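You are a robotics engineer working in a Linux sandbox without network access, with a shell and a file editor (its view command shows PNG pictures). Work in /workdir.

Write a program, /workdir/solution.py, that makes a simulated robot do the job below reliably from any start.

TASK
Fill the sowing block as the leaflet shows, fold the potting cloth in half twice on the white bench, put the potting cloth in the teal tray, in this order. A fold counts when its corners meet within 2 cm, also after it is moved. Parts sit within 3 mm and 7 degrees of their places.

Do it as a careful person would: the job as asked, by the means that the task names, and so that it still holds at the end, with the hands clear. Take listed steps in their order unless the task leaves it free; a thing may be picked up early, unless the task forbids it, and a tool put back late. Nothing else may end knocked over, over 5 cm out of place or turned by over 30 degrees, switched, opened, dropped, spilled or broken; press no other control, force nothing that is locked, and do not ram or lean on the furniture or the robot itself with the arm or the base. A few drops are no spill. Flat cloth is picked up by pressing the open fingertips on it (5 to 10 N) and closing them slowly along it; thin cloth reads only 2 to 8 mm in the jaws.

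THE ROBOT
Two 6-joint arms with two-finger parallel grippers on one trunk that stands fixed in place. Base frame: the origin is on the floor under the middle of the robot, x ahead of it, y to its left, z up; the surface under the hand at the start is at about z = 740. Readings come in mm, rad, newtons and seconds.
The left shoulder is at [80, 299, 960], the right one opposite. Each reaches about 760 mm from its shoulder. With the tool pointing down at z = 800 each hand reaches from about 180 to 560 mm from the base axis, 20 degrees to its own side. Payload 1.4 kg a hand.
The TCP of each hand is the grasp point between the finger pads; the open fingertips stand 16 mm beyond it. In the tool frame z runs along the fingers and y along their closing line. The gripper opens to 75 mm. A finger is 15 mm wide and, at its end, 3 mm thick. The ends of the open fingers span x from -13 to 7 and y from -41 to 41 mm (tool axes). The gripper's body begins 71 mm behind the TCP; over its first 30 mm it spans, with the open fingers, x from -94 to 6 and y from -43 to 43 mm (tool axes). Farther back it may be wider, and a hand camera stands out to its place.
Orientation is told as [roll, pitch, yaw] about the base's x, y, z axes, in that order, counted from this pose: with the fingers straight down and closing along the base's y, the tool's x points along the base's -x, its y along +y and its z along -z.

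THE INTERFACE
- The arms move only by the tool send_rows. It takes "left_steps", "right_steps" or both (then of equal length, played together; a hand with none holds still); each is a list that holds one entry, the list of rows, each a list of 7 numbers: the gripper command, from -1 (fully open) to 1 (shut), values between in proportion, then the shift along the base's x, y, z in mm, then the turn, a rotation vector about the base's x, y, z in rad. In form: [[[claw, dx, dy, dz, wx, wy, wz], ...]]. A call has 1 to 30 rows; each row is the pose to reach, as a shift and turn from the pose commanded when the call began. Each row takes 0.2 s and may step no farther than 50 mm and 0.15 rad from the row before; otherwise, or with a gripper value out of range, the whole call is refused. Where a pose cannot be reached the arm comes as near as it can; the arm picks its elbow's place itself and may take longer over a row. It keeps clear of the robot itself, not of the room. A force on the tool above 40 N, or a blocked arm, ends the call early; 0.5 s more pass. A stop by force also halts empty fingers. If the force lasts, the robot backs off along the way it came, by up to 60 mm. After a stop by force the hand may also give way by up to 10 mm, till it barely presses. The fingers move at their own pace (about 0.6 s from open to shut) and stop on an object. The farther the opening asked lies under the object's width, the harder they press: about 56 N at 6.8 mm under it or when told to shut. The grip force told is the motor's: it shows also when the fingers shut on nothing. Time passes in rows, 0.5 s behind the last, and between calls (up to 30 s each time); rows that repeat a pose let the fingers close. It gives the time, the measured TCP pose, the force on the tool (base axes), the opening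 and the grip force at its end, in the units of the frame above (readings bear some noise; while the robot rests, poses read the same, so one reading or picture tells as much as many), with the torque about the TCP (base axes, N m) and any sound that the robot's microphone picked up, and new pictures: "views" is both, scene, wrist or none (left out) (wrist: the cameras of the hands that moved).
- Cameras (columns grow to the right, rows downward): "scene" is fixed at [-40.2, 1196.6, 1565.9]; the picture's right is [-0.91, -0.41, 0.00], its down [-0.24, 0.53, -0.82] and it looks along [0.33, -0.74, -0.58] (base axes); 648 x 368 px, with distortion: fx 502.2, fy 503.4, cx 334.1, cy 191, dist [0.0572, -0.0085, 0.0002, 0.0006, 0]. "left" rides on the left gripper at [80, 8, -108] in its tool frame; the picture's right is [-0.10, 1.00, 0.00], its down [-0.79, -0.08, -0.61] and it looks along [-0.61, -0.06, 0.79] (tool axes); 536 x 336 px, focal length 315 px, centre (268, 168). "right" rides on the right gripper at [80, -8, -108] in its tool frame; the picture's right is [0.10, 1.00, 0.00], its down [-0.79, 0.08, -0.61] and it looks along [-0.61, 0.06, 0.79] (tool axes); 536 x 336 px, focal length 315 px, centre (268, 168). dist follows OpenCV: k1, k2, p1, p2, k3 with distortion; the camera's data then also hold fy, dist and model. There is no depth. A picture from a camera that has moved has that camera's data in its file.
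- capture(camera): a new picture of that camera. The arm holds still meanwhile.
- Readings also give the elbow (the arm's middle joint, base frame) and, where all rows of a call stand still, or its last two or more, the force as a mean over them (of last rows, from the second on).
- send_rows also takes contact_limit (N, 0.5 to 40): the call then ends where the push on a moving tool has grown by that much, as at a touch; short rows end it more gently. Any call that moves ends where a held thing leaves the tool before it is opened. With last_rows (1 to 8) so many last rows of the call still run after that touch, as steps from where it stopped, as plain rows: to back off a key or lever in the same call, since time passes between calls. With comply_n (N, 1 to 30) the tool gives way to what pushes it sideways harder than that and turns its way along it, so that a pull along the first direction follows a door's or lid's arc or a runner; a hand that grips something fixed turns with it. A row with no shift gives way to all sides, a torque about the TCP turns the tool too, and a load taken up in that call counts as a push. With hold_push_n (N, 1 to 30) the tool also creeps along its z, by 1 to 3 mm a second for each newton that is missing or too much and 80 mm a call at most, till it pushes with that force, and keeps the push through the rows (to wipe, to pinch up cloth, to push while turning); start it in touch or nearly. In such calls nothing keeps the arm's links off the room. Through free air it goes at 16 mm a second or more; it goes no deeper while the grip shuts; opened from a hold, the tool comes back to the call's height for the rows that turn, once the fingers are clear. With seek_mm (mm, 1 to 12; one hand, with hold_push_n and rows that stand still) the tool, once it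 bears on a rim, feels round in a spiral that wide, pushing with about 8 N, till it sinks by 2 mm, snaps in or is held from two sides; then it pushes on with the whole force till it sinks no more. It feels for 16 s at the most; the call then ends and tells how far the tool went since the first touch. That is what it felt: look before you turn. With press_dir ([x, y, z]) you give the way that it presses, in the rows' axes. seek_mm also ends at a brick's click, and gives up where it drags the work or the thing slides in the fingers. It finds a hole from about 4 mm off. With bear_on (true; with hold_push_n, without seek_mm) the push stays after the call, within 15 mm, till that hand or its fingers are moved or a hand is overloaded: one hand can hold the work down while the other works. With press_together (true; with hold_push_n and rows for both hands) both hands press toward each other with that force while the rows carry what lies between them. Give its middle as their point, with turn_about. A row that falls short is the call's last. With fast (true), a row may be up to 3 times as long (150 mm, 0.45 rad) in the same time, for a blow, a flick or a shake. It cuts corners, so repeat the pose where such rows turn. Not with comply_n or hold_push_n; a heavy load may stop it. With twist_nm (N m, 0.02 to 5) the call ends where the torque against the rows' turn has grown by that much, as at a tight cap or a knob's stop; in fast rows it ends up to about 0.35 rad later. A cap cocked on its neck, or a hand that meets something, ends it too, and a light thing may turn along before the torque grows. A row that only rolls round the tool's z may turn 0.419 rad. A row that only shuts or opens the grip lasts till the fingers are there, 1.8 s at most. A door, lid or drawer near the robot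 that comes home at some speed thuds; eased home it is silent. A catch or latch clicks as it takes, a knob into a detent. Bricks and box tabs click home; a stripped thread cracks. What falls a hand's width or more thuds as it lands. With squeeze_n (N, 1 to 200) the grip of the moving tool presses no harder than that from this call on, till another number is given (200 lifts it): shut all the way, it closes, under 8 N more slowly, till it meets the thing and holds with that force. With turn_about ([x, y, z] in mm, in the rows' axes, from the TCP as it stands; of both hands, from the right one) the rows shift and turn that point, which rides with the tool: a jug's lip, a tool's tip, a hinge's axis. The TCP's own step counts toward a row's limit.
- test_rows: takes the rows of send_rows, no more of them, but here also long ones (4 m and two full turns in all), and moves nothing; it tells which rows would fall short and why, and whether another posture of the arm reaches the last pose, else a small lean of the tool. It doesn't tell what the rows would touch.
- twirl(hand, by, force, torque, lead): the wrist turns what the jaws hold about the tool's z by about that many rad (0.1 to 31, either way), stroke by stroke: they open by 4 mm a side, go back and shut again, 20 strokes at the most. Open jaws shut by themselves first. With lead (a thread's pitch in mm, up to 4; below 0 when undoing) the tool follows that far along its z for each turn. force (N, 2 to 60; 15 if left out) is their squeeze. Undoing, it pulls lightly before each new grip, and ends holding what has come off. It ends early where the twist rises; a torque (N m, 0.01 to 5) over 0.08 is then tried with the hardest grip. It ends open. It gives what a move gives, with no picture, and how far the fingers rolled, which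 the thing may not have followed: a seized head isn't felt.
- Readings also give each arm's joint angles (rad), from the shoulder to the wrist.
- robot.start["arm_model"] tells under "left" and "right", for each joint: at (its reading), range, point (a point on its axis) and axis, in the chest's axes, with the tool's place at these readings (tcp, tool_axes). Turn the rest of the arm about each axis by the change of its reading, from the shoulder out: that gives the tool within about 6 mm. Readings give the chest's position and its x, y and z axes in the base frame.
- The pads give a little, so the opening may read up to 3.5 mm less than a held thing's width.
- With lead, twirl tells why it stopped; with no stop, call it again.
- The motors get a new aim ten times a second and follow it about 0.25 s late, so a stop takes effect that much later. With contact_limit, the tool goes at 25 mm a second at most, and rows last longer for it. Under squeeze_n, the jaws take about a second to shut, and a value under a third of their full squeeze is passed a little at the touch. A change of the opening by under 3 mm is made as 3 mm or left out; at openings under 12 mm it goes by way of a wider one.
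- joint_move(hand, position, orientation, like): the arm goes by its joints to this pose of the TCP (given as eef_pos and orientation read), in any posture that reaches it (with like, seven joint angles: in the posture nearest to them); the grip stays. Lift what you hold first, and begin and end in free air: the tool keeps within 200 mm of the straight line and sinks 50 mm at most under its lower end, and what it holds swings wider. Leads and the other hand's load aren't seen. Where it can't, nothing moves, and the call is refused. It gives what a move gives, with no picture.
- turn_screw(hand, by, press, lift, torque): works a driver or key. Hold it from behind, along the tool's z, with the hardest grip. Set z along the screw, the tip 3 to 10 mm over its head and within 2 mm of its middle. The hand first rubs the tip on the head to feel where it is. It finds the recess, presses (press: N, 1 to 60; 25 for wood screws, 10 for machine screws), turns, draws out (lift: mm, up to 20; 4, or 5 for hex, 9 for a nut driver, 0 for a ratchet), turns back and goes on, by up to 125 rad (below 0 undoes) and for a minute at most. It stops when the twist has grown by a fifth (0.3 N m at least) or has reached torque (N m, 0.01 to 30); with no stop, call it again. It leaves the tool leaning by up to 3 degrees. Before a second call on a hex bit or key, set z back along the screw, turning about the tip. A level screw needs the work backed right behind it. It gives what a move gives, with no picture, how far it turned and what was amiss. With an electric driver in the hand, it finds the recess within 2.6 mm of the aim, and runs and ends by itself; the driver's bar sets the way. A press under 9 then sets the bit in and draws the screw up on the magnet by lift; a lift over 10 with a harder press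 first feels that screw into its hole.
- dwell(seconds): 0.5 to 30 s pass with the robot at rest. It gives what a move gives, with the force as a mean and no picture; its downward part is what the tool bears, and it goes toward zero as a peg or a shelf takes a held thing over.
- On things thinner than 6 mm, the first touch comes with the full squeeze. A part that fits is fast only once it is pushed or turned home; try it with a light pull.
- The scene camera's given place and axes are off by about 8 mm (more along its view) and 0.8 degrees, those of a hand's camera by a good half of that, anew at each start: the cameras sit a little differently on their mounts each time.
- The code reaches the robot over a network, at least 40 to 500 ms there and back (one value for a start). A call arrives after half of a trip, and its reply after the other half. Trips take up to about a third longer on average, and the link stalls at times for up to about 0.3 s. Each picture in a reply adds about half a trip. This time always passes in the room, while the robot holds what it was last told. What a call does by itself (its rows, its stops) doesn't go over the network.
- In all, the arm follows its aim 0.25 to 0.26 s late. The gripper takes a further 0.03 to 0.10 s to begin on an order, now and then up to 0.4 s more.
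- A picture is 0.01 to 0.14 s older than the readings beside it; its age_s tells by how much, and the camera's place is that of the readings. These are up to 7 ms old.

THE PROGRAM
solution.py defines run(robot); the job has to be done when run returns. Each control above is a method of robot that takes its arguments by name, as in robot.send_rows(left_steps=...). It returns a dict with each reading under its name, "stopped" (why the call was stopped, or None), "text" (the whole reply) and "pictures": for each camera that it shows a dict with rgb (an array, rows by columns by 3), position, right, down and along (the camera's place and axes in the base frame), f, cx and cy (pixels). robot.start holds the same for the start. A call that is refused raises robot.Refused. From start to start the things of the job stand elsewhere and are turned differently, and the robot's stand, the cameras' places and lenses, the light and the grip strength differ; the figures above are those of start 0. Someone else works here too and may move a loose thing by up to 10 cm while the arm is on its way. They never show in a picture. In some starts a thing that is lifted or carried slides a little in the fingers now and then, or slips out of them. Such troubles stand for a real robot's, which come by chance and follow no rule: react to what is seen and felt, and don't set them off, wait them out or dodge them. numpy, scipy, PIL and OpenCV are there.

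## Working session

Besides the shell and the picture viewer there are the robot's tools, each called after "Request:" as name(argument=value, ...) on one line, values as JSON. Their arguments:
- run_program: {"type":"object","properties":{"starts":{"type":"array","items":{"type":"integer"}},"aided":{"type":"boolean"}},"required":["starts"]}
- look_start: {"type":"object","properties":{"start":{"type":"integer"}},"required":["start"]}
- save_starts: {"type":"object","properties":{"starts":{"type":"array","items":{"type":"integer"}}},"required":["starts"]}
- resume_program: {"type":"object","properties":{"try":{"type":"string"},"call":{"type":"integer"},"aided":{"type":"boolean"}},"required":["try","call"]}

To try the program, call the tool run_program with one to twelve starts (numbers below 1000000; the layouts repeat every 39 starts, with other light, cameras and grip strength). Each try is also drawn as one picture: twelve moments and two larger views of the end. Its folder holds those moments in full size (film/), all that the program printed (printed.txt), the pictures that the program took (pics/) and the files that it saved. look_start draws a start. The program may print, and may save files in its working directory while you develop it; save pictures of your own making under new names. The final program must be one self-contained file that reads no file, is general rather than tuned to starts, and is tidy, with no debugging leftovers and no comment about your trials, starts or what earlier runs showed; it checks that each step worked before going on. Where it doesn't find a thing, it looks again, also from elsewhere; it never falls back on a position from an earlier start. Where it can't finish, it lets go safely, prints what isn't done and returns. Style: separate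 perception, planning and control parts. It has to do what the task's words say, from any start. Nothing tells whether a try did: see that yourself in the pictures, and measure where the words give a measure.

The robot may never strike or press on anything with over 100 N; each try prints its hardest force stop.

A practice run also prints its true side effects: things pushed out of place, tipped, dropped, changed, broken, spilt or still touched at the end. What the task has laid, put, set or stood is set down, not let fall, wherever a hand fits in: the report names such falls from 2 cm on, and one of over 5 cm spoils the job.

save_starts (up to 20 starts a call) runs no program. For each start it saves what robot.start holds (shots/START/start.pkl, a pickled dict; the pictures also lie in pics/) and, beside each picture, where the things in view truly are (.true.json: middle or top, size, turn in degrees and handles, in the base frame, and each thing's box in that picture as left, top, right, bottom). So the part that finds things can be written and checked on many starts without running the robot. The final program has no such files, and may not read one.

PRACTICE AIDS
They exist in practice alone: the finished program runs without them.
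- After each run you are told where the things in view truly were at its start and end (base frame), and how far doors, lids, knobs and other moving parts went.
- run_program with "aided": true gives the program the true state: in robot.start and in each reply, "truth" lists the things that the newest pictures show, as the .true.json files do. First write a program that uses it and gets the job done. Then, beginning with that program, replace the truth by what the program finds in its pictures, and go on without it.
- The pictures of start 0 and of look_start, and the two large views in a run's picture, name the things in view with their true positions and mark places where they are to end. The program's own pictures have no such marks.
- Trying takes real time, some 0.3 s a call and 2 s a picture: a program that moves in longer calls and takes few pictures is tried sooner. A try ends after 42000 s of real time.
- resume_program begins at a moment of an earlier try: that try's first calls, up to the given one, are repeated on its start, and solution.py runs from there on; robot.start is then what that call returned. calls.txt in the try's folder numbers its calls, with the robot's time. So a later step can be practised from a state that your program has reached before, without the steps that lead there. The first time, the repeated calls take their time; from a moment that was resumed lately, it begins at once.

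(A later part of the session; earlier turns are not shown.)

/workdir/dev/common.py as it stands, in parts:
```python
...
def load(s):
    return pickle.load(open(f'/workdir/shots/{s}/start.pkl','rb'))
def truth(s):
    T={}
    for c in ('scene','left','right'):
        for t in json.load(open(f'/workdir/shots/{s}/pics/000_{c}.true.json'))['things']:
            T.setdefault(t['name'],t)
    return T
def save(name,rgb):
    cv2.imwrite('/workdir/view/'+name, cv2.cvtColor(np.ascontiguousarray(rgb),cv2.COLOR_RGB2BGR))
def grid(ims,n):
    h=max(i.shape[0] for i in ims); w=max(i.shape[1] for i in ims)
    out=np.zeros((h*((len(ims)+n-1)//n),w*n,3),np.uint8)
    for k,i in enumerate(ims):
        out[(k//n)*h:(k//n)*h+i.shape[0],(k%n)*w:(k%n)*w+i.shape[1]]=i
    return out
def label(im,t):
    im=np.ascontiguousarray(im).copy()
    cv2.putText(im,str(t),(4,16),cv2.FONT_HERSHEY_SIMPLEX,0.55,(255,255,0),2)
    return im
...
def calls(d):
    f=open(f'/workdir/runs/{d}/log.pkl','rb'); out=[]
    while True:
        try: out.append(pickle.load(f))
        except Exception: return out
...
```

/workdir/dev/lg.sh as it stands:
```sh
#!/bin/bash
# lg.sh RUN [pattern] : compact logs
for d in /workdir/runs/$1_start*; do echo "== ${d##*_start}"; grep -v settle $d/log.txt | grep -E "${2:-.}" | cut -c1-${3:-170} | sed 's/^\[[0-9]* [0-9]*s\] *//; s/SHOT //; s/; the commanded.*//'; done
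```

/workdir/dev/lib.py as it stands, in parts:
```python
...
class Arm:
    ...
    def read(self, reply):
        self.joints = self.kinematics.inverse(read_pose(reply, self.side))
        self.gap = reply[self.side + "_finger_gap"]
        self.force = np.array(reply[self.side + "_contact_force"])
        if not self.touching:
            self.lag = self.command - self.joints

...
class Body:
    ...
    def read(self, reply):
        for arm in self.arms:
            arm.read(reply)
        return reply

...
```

View /workdir/view/a.png

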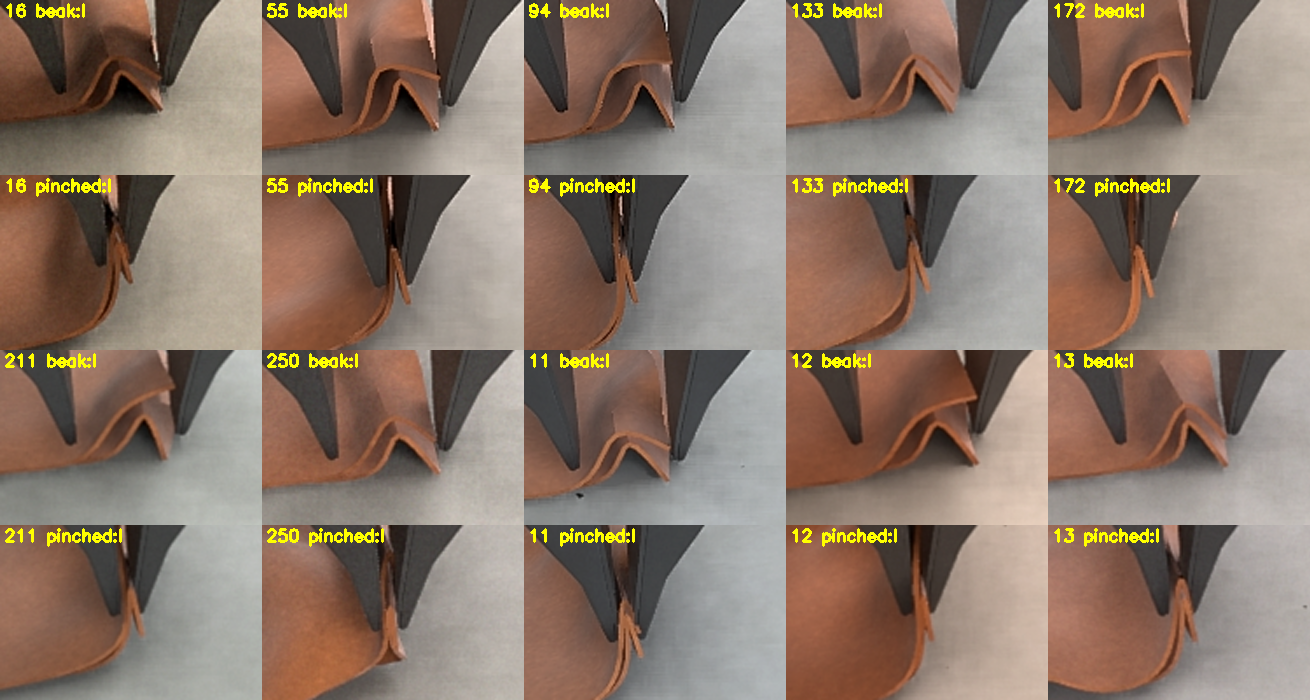

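```bash
cd /workdir; cat dev/common.py; sed -n 1,200p src/20_see.py | grep -n "class View" ; awk '/^class View/,/^class [A-UW-Z]|^def /' src/20_see.py | head -90; cat > dev/t64.py <<'E'
from common import *; import re,sys
ims=[]
for st in sys.argv[2].split(','):
    run=f'{sys.argv[1]}_start{st}'; log=open(f'/workdir/runs/{run}/log.txt').read(); L=calls(run)
    for t in sys.argv[3:]:
        tag,cam=t.split(':'); n=int([m for m in re.finditer(r'SHOT (\S+) (\d+) (.*) top',log) if m.group(1)==tag][-1].group(2))
        p=L[n+(1 if cam=='l' else 2)][2]['pictures']['left' if cam=='l' else 'right']; ims.append(label(cv2.resize(p['rgb'][::-1,::-1],None,fx=.7,fy=.7,interpolation=cv2.INTER_AREA),st+' '+t))
save('a.png',grid(ims,len(sys.argv)-3))
E
python3 dev/t64.py 057 16,250,12 hang:l hang:r in:l in:r
```

```text
import pickle, json, numpy as np, cv2
def load(s):
    return pickle.load(open(f'/workdir/shots/{s}/start.pkl','rb'))
def truth(s):
    T={}
    for c in ('scene','left','right'):
        for t in json.load(open(f'/workdir/shots/{s}/pics/000_{c}.true.json'))['things']:
            T.setdefault(t['name'],t)
    return T
def save(name,rgb):
    cv2.imwrite('/workdir/view/'+name, cv2.cvtColor(np.ascontiguousarray(rgb),cv2.COLOR_RGB2BGR))
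def grid(ims,n):
    h=max(i.shape[0] for i in ims); w=max(i.shape[1] for i in ims)
    out=np.zeros((h*((len(ims)+n-1)//n),w*n,3),np.uint8)
    for k,i in enumerate(ims):
        out[(k//n)*h:(k//n)*h+i.shape[0],(k%n)*w:(k%n)*w+i.shape[1]]=i
    return out
def label(im,t):
    im=np.ascontiguousarray(im).copy()
    cv2.putText(im,str(t),(4,16),cv2.FONT_HERSHEY_SIMPLEX,0.55,(255,255,0),2)
    return im
from scipy.spatial.transform import Rotation as Rot
def up(i,k): return cv2.resize(np.ascontiguousarray(i),None,fx=k,fy=k,interpolation=cv2.INTER_CUBIC)
def rlog(d): return pickle.load(open(f'/workdir/runs/{d}/log.pkl','rb'))
def calls(d):
    f=open(f'/workdir/runs/{d}/log.pkl','rb'); out=[]
    while True:
        try: out.append(pickle.load(f))
        except Exception: return out
def scatter(x,y,c=None,xl=None,yl=None,title='',size=260,step=None):
    x,y=np.asarray(x,float),np.asarray(y,float); xl=xl or (x.min(),x.max()); yl=yl or (y.min(),y.max()); im=np.full((size,size,3),255,np.uint8)
    f=lambda a,b:(int((a-xl[0])/(xl[1]-xl[0])*size),int(size-(b-yl[0])/(yl[1]-yl[0])*size))
    if step:
        for a in np.arange(np.ceil(xl[0]/step)*step,xl[1],step): cv2.line(im,f(a,yl[0]),f(a,yl[1]),(225,)*3 if a else (120,)*3)
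        for a in np.arange(np.ceil(yl[0]/step)*step,yl[1],step): cv2.line(im,f(xl[0],a),f(xl[1],a),(225,)*3 if a else (120,)*3)
    c=np.zeros(len(x)) if c is None else (np.asarray(c,float)-np.min(c))/(np.ptp(c)+1e-9)
    for a,b,k in zip(x,y,c): cv2.circle(im,f(a,b),2,(int(255*k),0,int(255*(1-k))),-1)
    cv2.rectangle(im,(0,0),(size-1,size-1),(0,0,0)); cv2.putText(im,title,(4,14),0,.45,(0,0,0)); return im
44:class View:
class View:
    """A picture of a hand camera, with colours told relative to the bench's white.

    load and other are the hulls of what the hand holds, in the tool frame, and of the other arm.
    """

    def __init__(self, picture, rig, joints, gap, load=(), other=()):
        self.rig, self.lens, self.joints, self.gap, self.load, self.other = rig, rig.lens, joints, gap, load, other
        rgb = picture["rgb"].astype(np.float32)
        self.edges = cv2.GaussianBlur(np.sqrt(rgb + 8), (0, 0), 0.7)
        right, down = (cv2.Sobel(self.edges, -1, *order, scale=1 / 8) for order in ((1, 0), (0, 1)))
        self.tensor = cv2.GaussianBlur(np.dstack([(right * right).sum(2), (right * down).sum(2), (down * down).sum(2)]), (0, 0), 1.2)
        self.place()
        smooth = cv2.GaussianBlur(rgb, (0, 0), 0.8) + 6
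        relative = smooth / self.bench_white(smooth)
        self.light = relative.mean(2)
        self.red = np.log(relative[..., 0] / relative[..., 1])
        self.blue = np.log(relative[..., 2] / relative[..., 1])

    def place(self, pitch=0.0):
        """Take the camera's pose from the rig's present calibration, with the wrist pitched by so much more."""
        self.tool = self.rig.tool(self.joints + pitch * np.eye(6)[3])
        self.camera = self.tool @ self.rig.mount
        pixels = grid_of(*map(np.arange, self.lens.shape))[:, ::-1]
        beyond = np.abs(self.on_plane(pixels, TRUNK_MIDDLE[2] + TRUNK_HALF[2]) - TRUNK_MIDDLE) - TRUNK_HALF
        past_trunk = (beyond[:, :2].max(1) > 8) | (self.camera[0, 3] > 250) | (self.camera[2, 3] < 860)
        self.free = self.lens.free_of(self.rig.mount, Hand.hulls(self.gap)) * past_trunk.reshape(self.lens.shape)

    def bench_white(self, rgb):
        pixels = grid_of(np.arange(0, self.lens.shape[1], 4), np.arange(0, self.lens.shape[0], 4))
        colours, spots = sample(rgb, pixels), self.on_plane(pixels, BENCH)
        plain = ((sample(self.free, pixels) > 0.5) & (colours.max(1) < 1.35 * colours.min(1)) & (colours[:, 1] > 100)
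                 & (np.abs(spots[:, 0] - 450) < 300) & (np.abs(spots[:, 1]) < 650))
        if plain.sum() > 150:
            self.rig.white = np.median(colours[plain], 0)
        return self.rig.white

    def project(self, points):
        return self.lens.project(self.camera, points)

    def on_plane(self, pixels, height):
        rays = np.concatenate([(pixels - self.lens.centre) / self.lens.focal, np.ones_like(pixels[..., :1])], -1)
        rays = rays @ self.camera[:3, :3].T
        return self.camera[:3, 3] + rays * (height - self.camera[2, 3]) / np.minimum(rays[..., 2:], -1e-3)

    def free_of(self, hulls, margin=2):
        return self.free * self.lens.free_of(self.camera, hulls, margin)

    def normals(self, points, directions):
        """Pixels of points on an edge, and the edge's normals in the picture."""
        pixels = self.project(points)
        along = unit(self.project(points + directions * 0.5) - pixels)
        return pixels, along[..., ::-1] * [1, -1]

    def find_edges(self, pixels, normals, reach):
        """Offset and weight of the strongest colour edge within reach along each normal."""
        steps = np.arange(-reach - 0.5, reach + 0.51, 0.25)
        profile = sample(self.edges, pixels[:, None] + steps[:, None] * normals[:, None])
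        slope, steps = np.linalg.norm(profile[:, 4:] - profile[:, :-4], axis=2), steps[2:-2]
        peak, strength = slope.argmax(1), slope.max(1)
        crest = np.maximum(slope - 0.8 * strength[:, None], 0) * (np.abs(steps - steps[peak, None]) < 1.1)
        offsets = (crest * steps).sum(1) / (crest.sum(1) + 1e-9)
        return offsets, np.minimum(strength / 1.2, 1) * (peak > 0) * (peak < len(steps) - 1)


@dataclass
class Fit:
```

View /workdir/view/a.png

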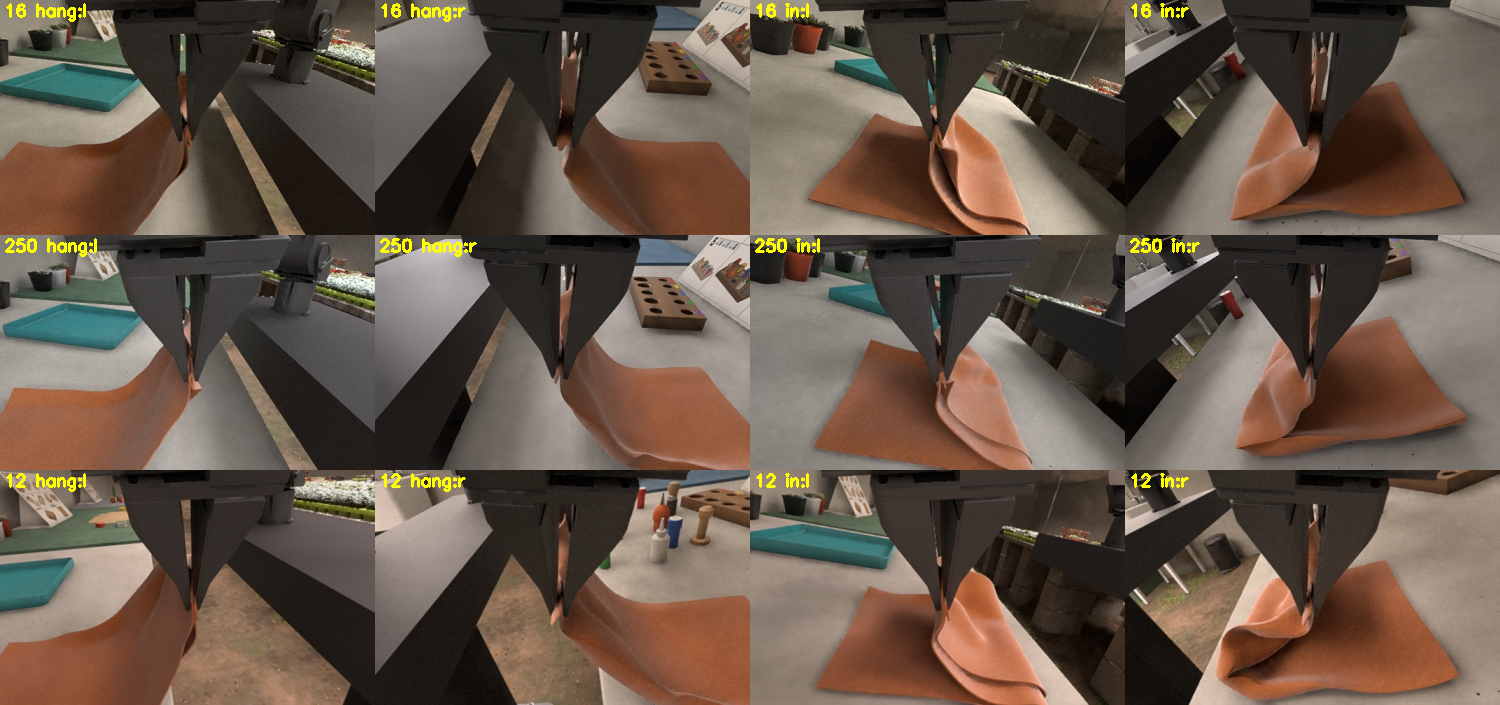

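```bash
cd /workdir; for r in 055 057; do dev/lg.sh $r 'RESULT (seen)' | grep -v == | cut -c12- | tr '\n' ';'; done; echo; cat dev/devhead.py; cat dev/fake.py; cat src/40_plan.py | sed -n 1,135p
```

```text
 0 -1 0; -3 1 0; -3 0 0; -4 -2 0; -3 -1 0; -2 -1 0; -3 -1 0; -3 -1 0; -3 1 0; -2 -2 0; 0 -1 0; -2 1 0; -3 1 0; -4 -2 0; -3 -1 0; -1 -1 0; -2 -2 0; -3 -2 0; -3 -1 0; -2 -2 0;
import pickle, time, traceback
_TXT=open('log.txt','w'); _CLOCK=[0,0]; LIMIT=[1300]
def say(*a): print(f'[{_CLOCK[0]} {_CLOCK[1]:.0f}s]',*a,file=_TXT,flush=True)
np.set_printoptions(precision=2,suppress=True,linewidth=200)
class Recorder:
    def __init__(s,robot):
        s.robot=robot; s.start=robot.start; s.Refused=robot.Refused; s.f=open('log.pkl','wb'); pickle.dump(('start',{},robot.start),s.f); s.T={}; s.note(robot.start)
    def note(s,r):
        for t in r.get('truth',[]): s.T.setdefault(t['name'],{}).update(t)
    def __getattr__(s,n):
        def call(**k):
            r=getattr(s.robot,n)(**k); pickle.dump((n,k,r),s.f); s.f.flush(); _CLOCK[0]+=1; _CLOCK[1]=r.get('time_s',_CLOCK[1]); s.note(r); s.last=r
            if _CLOCK[1]>LIMIT[0]: LIMIT[0]=1e9; raise TimeoutError('dev limit')
            if r.get('stopped') or (n=='send_rows' and 'out of reach' in r['text']): say('STOP',r['stopped'] or [l[:5]+l[l.find('(row'):] for l in r['text'].split(chr(10)) if 'out of reach' in l])
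            return r
        return call
def mark(view,tag,outline=None,pose=None,usable=None,pts=()):
    im=(view.edges**2-8).clip(0,255)
    if usable is not None: im[usable<.5]=im[usable<.5]*[1,.75,1]+[20,0,20]
    im=im.clip(0,255).astype(np.uint8)
    if outline is not None: pts=apply(pose,outline(apply(np.linalg.inv(pose),view.camera[:3,3]))[0])
    for u in (view.project(np.array(pts))+.5 if len(pts) else ()):
        if 0<=u[0]<im.shape[1] and 0<=u[1]<im.shape[0]: im[int(u[1]),int(u[0])]=(0,255,255)
    cv2.imwrite(f'm{_CLOCK[0]:04d}_{tag}.jpg',np.ascontiguousarray(im[::-1,::-1,::-1]),[1,92])
SHOT=lambda tag:None
"""dry run of solution.py with a perfect robot and an ideal cloth"""
import sys,os,numpy as np,pickle; sys.path.insert(0,'/workdir'); from common import *
LAY=pickle.load(open('/workdir/dev/layouts.pkl','rb')); os.makedirs('/tmp/fk',exist_ok=True); os.chdir('/tmp/fk')
import solution as S
class Fake:
    Refused=ValueError
    def __init__(s,n):
        s.start=dict(load(n)); s.T=truth(n); s.start['truth']=list(s.T.values()); s.t=0
        s.P={a:S.read_pose(s.start,a) for a in ('left','right')}; s.g={a:75. for a in s.P}; s.k={a:S.Kinematics(s.start,a) for a in s.P}; s.wr=999
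    def reply(s):
        r=dict(stopped=None,text='',time_s=s.t,truth=list(s.T.values()),pictures={})
        for a,P in s.P.items(): r.update({a+'_eef_pos':P[:3,3].tolist(),a+'_orientation':Rot.from_matrix(P[:3,:3]@S.about(1,-np.pi)).as_euler('xyz').tolist(),a+'_finger_gap':max(s.g[a],2.),a+'_contact_force':[0,0,0]})
        return r
    def send_rows(s,**k):
        ways={}
        for a in s.P:
            if a+'_steps' in k:
                rows=np.array(k[a+'_steps'][0]); d=np.diff(np.r_[np.zeros((1,6)),rows[:,1:]],axis=0); R=Rot.from_rotvec(np.r_[np.zeros((1,3)),rows[:,4:]])
                assert np.linalg.norm(d[:,:3],axis=1).max()<=50.01 and (R[1:]*R[:-1].inv()).magnitude().max()<=.1501,('step',a,np.linalg.norm(d[:,:3],axis=1).max(),(R[1:]*R[:-1].inv()).magnitude().max())
                ways[a]=S.nudged(s.P[a],rows[:,1:]); s.P[a]=ways[a][-1]; s.g[a]=(1-rows[-1,0])*37.5; n=len(rows)
        d=S.room_between(*[S.arm_balls(s.k[a],s.k[a].inverse(ways.get(a,s.P[a][None]))) for a in s.P]); s.wr=min(s.wr,d.min()); d.min()<10 and print("CLOSE",S._CLOCK[0],d.argmin(),n,round(d.min()),end=" |")
        s.t+=n*.2+.5; return s.reply()
    def dwell(s,seconds): s.t+=seconds; return s.reply()
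    def test_rows(s,**k): return dict(text='fine')
    def capture(s,camera): return dict(pictures={camera:s.start['pictures'][camera]})
if __name__=='__main__':
    tr=lambda o,f:S.Trace(o,f,np.zeros(20)); um=S.Watch.unmoved
    S.Watch.find_cloth=lambda s,o,f:(s.look_over(S.apply(f,o.points),1),tr(o,f))[1]; S.Watch.find_tray=lambda s,v=():None; S.Watch.unmoved=lambda *a:True
    S.say=lambda *a: print(*a,end=' |') if str(a[0]).strip().startswith(('haul','slide','STOP')[:int(os.environ.get('K',3))]) else None
    for n in map(int,sys.argv[1:]):
        l=LAY[n%39]; C=l['C']; c=C.mean(0); t=l['tray'] or [c[0],c[1]-320,-90]
        def survey(s): s.edge=max(160,l['edge']); s.tray=tr(S.Tray.OUTER,S.frame_at(t[:2],t[2]*S.DEG)); return tr(S.Cloth.OPEN,S.frame_at(c,S.heading(C[0]+C[3]-C[1]-C[2])-np.pi/2))
        S.Watch.survey=survey; S._CLOCK[:]=0,0; r=S.Recorder(Fake(n)); W=S.Workplace(r); W.block=S.pose_of([*l['block'][:2],768],S.about(2,l['block'][2]*S.DEG)); print(n,np.round(t),end=' ')
        try: S.Folding(W).run()
        except S.Failure as e: print('FAIL',e,end='')
        print(round(S._CLOCK[1]))


# ======================================================================================================
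# Planning: reach, clearance, ways and viewpoints
# ======================================================================================================

CARRY_HEIGHT = 850.0


def reachable(kinematics, joints):
    return ((joints > kinematics.LIMITS[:, 0]) & (joints < kinematics.LIMITS[:, 1])).all(-1)


def segment_distance(points, start, end):
    span = end - start
    share = np.clip(((points - start) * span).sum(-1) / (span * span).sum(-1), 0, 1)
    return np.linalg.norm(points - start - span * share[..., None], axis=-1)


def body_clearance(kinematics, joints, gap=45.0):
    """Room between the hand and the robot's trunk and the arm's own links."""
    fingers = [[x, side * (gap / 2 + y), z, radius] for side in (1, -1)
               for x, y, z, radius in ((0, 0, 10, 6), (0, 4, -18, 6), (-5, 12, -55, 11), (-9, 8, -80, 15), (-79, 8, -77, 15))]
    balls = np.array([*fingers, [90, 0, -122, 22], [45, 0, -122, 8], [-44, 0, -115, 36]])
    centres = apply(kinematics.forward(joints), balls[:, :3])
    chain = kinematics.chain(joints)[..., None, :]
    trunk = np.linalg.norm(np.maximum(np.abs(centres - TRUNK_MIDDLE) - TRUNK_HALF, 0), axis=-1)
    foot = segment_distance(centres, kinematics.base - 100 * UP, kinematics.base) - 38
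    upper = segment_distance(centres, chain[..., 0, :, :], chain[..., 1, :, :]) - 42
    fore = segment_distance(centres, chain[..., 1, :, :], chain[..., 2, :, :]) - 38
    return (np.minimum.reduce([trunk, foot, upper, fore]) - balls[:, 3]).min(-1)


def arm_balls(kinematics, joints):
    """Centres and radii of balls that cover the forearm, the wrist, the hand and its camera."""
    hand = np.array([[-44, 0, -126, 48], [-79, 30, -85, 22], [-79, -30, -85, 22], [-9, 55, -80, 18], [-9, -55, -80, 18],
                     [90, 0, -122, 22], [45, 0, -122, 10], [-20, 0, -35, 32]])
    chain = kinematics.chain(joints)
    wrist = pose_of(chain[..., 3, :], about(2, joints[..., 0]) @ about(1, joints[..., 1:4].sum(-1)))
    forearm = chain[..., 2:3, :] + np.array([[0], [0.25], [0.5], [0.75], [1]]) * (chain[..., 1:2, :] - chain[..., 2:3, :])
    centres = np.concatenate([apply(kinematics.forward(joints), hand[:, :3]), apply(wrist, [[-55, 0, -10]]), forearm], -2)
    return centres, np.r_[hand[:, 3], 43, 57, 45, 50, 58, 62]


def room_between(one, other):
    """Room between two sets of balls."""
    apart = np.linalg.norm(one[0][..., :, None, :] - other[0][..., None, :, :], axis=-1)
    return (apart - one[1][:, None] - other[1]).min((-1, -2))


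def joint_way(kinematics, start, end, step=40.0):
    """Evenly spaced joint values after start up to end, in steps that one row can take."""
    poses = kinematics.forward(np.linspace(start, end, 13))
    shift = np.linalg.norm(np.diff(poses[:, :3, 3], axis=0), axis=1).max()
    turn = np.linalg.norm(rotvec(poses[1:, :3, :3] @ np.swapaxes(poses[:-1, :3, :3], 1, 2)), axis=1).max()
    return np.linspace(start, end, int(12 * max(shift / step, turn / 0.125)) + 2)[1:]


class Lookouts:
    """Postures of an arm from which its camera looks down on the bench from a safe height."""

    def __init__(self, rig):
        self.rig, kinematics = rig, rig.kinematics
        side = np.sign(kinematics.base[1])
        table = grid_of(np.arange(220, 541, 53), side * np.arange(-40, 641, 68), (895, 940, 985, 1030),
                        np.arange(-120, 121, 20) * DEG, np.arange(-22, 45, 11) * DEG)
        joints = kinematics.inverse(tool_pose(table[:, :3], table[:, 3], table[:, 4]))
        joints = joints[reachable(kinematics, joints) & (joints[:, 2] > 0.5)]
        self.joints = joints[body_clearance(kinematics, joints) > 35]

    def sight(self, points, gap, postures=None, load=(), steep=0.55):
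        """For each posture and point: 1 if seen from close by, less from afar or at a slant, 0 if hidden."""
        lens, cameras = self.rig.lens, self.rig.tool(self.joints if postures is None else postures) @ self.rig.mount
        seen = sample(lens.free_of(self.rig.mount, [*Hand.hulls(gap), *load], 18), lens.project(cameras, points))
        rays = cameras[:, None, :3, 3] - points
        distance = np.linalg.norm(rays, axis=2)
        behind_trunk = (points[:, 0] + rays[..., 0] * (860 - points[:, 2]) / rays[..., 2]) < 178
        for hull in load:
            seen *= apply(cameras @ np.linalg.inv(self.rig.mount), hull)[..., 2:].min(1) > CARRY_HEIGHT - 6
        return seen * ~behind_trunk * soft(distance, 800, 330) * soft(rays[..., 2] / distance, 0.3, steep)

    def covering(self, points, gap, count, taken=(), load=(), steep=0.55):
        """Postures that together show the points best, each unlike the others and those taken before."""
        sight, need, chosen = self.sight(points, gap, load=load, steep=steep), np.ones(len(points)), list(taken)
        for _ in range(count):
            novelty = np.ones(len(sight))
            for joints in chosen:
                novelty *= 1 - 0.7 * np.exp(-((self.joints - joints)**2).sum(1))
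            best = (sight @ need * novelty).argmax()
            need *= 1 - 0.65 * sight[best]
            chosen.append(self.joints[best])
        return chosen[len(taken):]

    def near(self, points, gap, joints, load=()):
        """The given posture if it shows the points well, or else a similar one that does."""
        postures = np.r_[[joints], self.joints]
        apart = np.linalg.norm((postures - joints) * [2, 1.5, 1, 1, 1.5, 0.7], axis=1)
        rating = self.sight(points, gap, postures, load).mean(1) - 0.2 * apart - 0.15 * (apart > 0)
        return postures[rating.argmax()]

    def spread(self, points, gap, count, taken):
        """Postures that show nearly all of the points and lie far apart in the joints."""
        sight = self.sight(points, gap).mean(1)
        pool, chosen = self.joints[sight > 0.72 * sight.max()], list(taken)
        for _ in range(count):
            apart = np.linalg.norm((pool[:, None] - np.array(chosen)) * [1.5, 1.5, 1, 1, 1.5, 0.7], axis=2)
            chosen.append(pool[apart.min(1).argmax()])
        return chosen[len(taken):]


def shortest_tour(start, stops):
    stops, tour = list(stops), [start]
    while stops:
        tour.append(stops.pop(int(np.argmin([np.abs(stop - tour[-1]).max() for stop in stops]))))
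    return tour[1:]


def high_way(kinematics, start, end, load=(), other=None):
    """Joint values from one raised posture to another, bowed to keep hand and load up and off the other arm's balls."""
    way, balls = joint_way(kinematics, start, end), np.array([*Hand.balls(40), *([*point, 0] for hull in load for point in hull)])
    bow = np.sin(np.linspace(0, np.pi, len(way) + 1)[1:, None])
    best = (-np.inf, way)
    for aside, back, out in itertools.product((0, 0.15, 0.35), (0, 0.1, 0.2, 0.35), (0, 0.25, 0.5)):
        trial = way + bow * [aside * np.sign(kinematics.base[1]), -back, 0, -out, 0, 0]
        height = (apply(kinematics.forward(trial), balls[:, :3])[..., 2] - balls[:, 3]).min(1)
        room = min(height.min() - min(CARRY_HEIGHT, height[0], height[-1]) + 2, body_clearance(kinematics, trial).min() - 20, 0)
        if other is not None:
            apart = room_between(arm_balls(kinematics, trial), other)
            room = min(room, apart.min() - min(30, apart[0], apart[-1]) + 2)
        if room > best[0]:
            best = (room, trial)
        if room == 0:
            break
    stops = np.r_[[start], best[1]]
    return np.concatenate([joint_way(kinematics, a, b, 48) for a, b in zip(stops, stops[1:])])
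```

```bash
cd /workdir/dev; python3 - <<'E'
from common import *
L=pickle.load(open('layouts.pkl','rb')); print(L[0].keys())
for n in range(39):
    l=L[n]; T=truth(n); lf=T.get('sowing leaflet'); C=l['C']
    print(n,l['edge'],'blk',np.round(l['block']).astype(int),'tray',l['tray'] and np.round(l['tray']).astype(int),'cl',np.round(C.mean(0)[:2]).astype(int),'leaf',lf and (np.round(lf['centre']).astype(int),round(lf.get('turn_deg',lf.get('turn',0)))))
print(lf or '', [ (k,v) for k,v in truth(55 if False else 0).get('sowing leaflet',{}).items()])
E
cat t61.py | head -30
```

```text
dict_keys(['edge', 'C', 'block', 'tray', 'leaflet'])
0 153.0 blk [530 283 -99] tray None cl [414 -23] leaf None
1 203.0 blk [525 223 -90] tray [ 492 -460  -71] cl [398 -79] leaf None
2 303.0 blk [602 335 -88] tray [ 562 -343  -69] cl [534  22] leaf None
3 253.0 blk [620 237 -78] tray [ 581 -505 -109] cl [ 518 -128] leaf None
4 303.0 blk [640 317 103] tray [ 618 -393  -75] cl [548 -34] leaf None
5 253.0 blk [552 247 -92] tray [ 561 -403 -100] cl [529 -88] leaf None
6 153.0 blk [507 291  82] tray [ 467 -382 -116] cl [364 -40] leaf None
7 253.0 blk [617 266 -76] tray [ 419 -475  -95] cl [ 527 -110] leaf None
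8 253.0 blk [572 481  84] tray None cl [494   0] leaf None
9 153.0 blk [547 344 -95] tray [ 490 -358 -101] cl [411  20] leaf None
10 303.0 blk [654 307 -89] tray [ 594 -419  -84] cl [579 -87] leaf None
11 253.0 blk [598 337 -72] tray [ 582 -432  -78] cl [453 -92] leaf None
12 303.0 blk [676 299 -73] tray [ 624 -404  -89] cl [ 528 -100] leaf None
13 303.0 blk [623 280 -88] tray [ 611 -352  -95] cl [558 -48] leaf None
14 203.0 blk [530 311  97] tray [ 449 -399  -76] cl [414 -30] leaf (array([745, 326, 873]), 0)
15 203.0 blk [513 250 -90] tray None cl [475 -66] leaf None
16 153.0 blk [499 247 -96] tray [ 497 -458 -101] cl [374 -92] leaf None
17 253.0 blk [ 620  345 -100] tray [ 577 -361 -120] cl [506   6] leaf None
18 203.0 blk [513 250 -90] tray None cl [414 -88] leaf (array([744, 192, 873]), 0)
19 303.0 blk [ 643  310 -115] tray [ 565 -404 -120] cl [519 -46] leaf None
20 253.0 blk [619 312 -78] tray [ 443 -328  -88] cl [492 -38] leaf None
21 253.0 blk [612 335 -94] tray None cl [450 -38] leaf None
22 153.0 blk [ 524  335 -103] tray [ 417 -391 -106] cl [400 -30] leaf None
23 303.0 blk [ 634  317 -136] tray [ 640 -447  -96] cl [570 -96] leaf None
24 153.0 blk [531 337  89] tray [ 399 -340  -90] cl [421 -38] leaf (array([726, 252, 873]), 0)
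25 203.0 blk [549 258 -95] tray [ 503 -412  -76] cl [474 -96] leaf None
26 303.0 blk [670 392 -77] tray [ 475 -295  -91] cl [556  13] leaf None
27 203.0 blk [557 412  93] tray [ 436 -298 -105] cl [398  38] leaf None
28 203.0 blk [558 395 -99] tray None cl [452  29] leaf None
29 253.0 blk [637 342  97] tray [ 571 -371  -63] cl [456 -22] leaf None
30 203.0 blk [552 238 -86] tray [ 526 -365  -91] cl [469 -84] leaf None
31 253.0 blk [596 343 101] tray [ 477 -388  -67] cl [500 -33] leaf None
32 253.0 blk [576 399 -85] tray [ 563 -353  -95] cl [506 -26] leaf None
33 203.0 blk [576 253 -86] tray [ 389 -402  -95] cl [464 -94] leaf None
34 203.0 blk [ 552  298 -108] tray None cl [466 -92] leaf (array([771, 245, 873]), 0)
35 303.0 blk [615 282 -87] tray [ 642 -395  -97] cl [ 498 -102] leaf None
36 153.0 blk [524 271 -84] tray [ 344 -428  -83] cl [366 -91] leaf None
37 203.0 blk [ 576  251 -100] tray [ 513 -425  -58] cl [442 -90] leaf None
38 253.0 blk [637 417 -99] tray [ 565 -406  -94] cl [484 -28] leaf None
 []
import pickle,numpy as np
LAY=pickle.load(open('layouts.pkl','rb')); print(LAY[0].keys())
R=lambda a:np.array([[np.cos(a),-np.sin(a)],[np.sin(a),np.cos(a)]]); D=np.pi/180
def bd(P,c,yaw,h):
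    q=np.abs((P-c[:2])@R(yaw*D))-h; return (np.linalg.norm(np.maximum(q,0),axis=1)+np.minimum(q.max(1),0)).min()
g=np.array([[x,y] for x in np.linspace(0,324,19) for y in np.linspace(0,168,10)])
for n in range(39):
    l=LAY[n]; t=l['tray']; b=l['block']; lf=l.get('leaflet')
    if not t: print(n,'no tray'); continue
    best=[]
    for cons in (0,1):
        o=[]
        for h in (-20,-10,0,10,20):
            for y in range(-320,0,10):
                P=g@R(h*D).T+[355,y]; d=[bd(P,np.array(t),t[2],[111,121]),bd(P,np.array(b),b[2],[128,58])]
                d.append(bd(P,np.array([b[0]+186,350]),0,[100,400]) if cons or not lf else bd(P,np.array(lf[:2])-[46,0],lf[2],[210,50]))
                o.append((min(min(d),15)-abs(h)*.1-abs(y+170)*.01,min(d),h,y))
        best.append([int(v) for v in max(o)[1:]])
    print(n,int(l['edge']),np.round(t).astype(int),np.round(b).astype(int),lf and np.round(lf).astype(int),*best)
```

```bash
cd /workdir/dev; python3 - <<'E'
from common import *
L=pickle.load(open('layouts.pkl','rb'))
print([(n,[int(v) for v in l['leaflet']],[int(v) for v in l['block'][:2]]) for n,l in (L.items() if isinstance(L,dict) else enumerate(L)) if l['leaflet']])
print(truth(14)['sowing leaflet'])
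ims=[label(load(n)['pictures']['scene']['rgb'][20:300,100:560],n) for n in (3,5,15,30,33,37)]
save('a.png',grid(ims,3))
E
```

```text
[(2, [851, 305, -89], [602, 335]), (4, [879, 316, -91], [640, 317]), (6, [704, 209, -89], [507, 291]), (7, [825, 170, -92], [617, 266]), (10, [836, 200, -92], [654, 307]), (11, [817, 310, -92], [598, 337]), (12, [882, 267, -90], [676, 299]), (13, [821, 377, -95], [623, 280]), (14, [745, 326, -91], [530, 311]), (16, [720, 210, -87], [499, 247]), (18, [744, 192, -92], [513, 250]), (23, [882, 250, -90], [634, 317]), (24, [726, 252, -91], [531, 337]), (30, [782, 161, -90], [552, 238]), (34, [771, 245, -90], [552, 298]), (36, [720, 267, -87], [524, 271])]
{'name': 'sowing leaflet', 'centre': [745.0, 326.0, 873.0], 'size': [420.0, 193.0, 265.0], 'yaw': -91.0, 'tilt': 0, 'foot_top_z': [740.0, 1005.0], 'box': [49, 67, 272, 284]}
```

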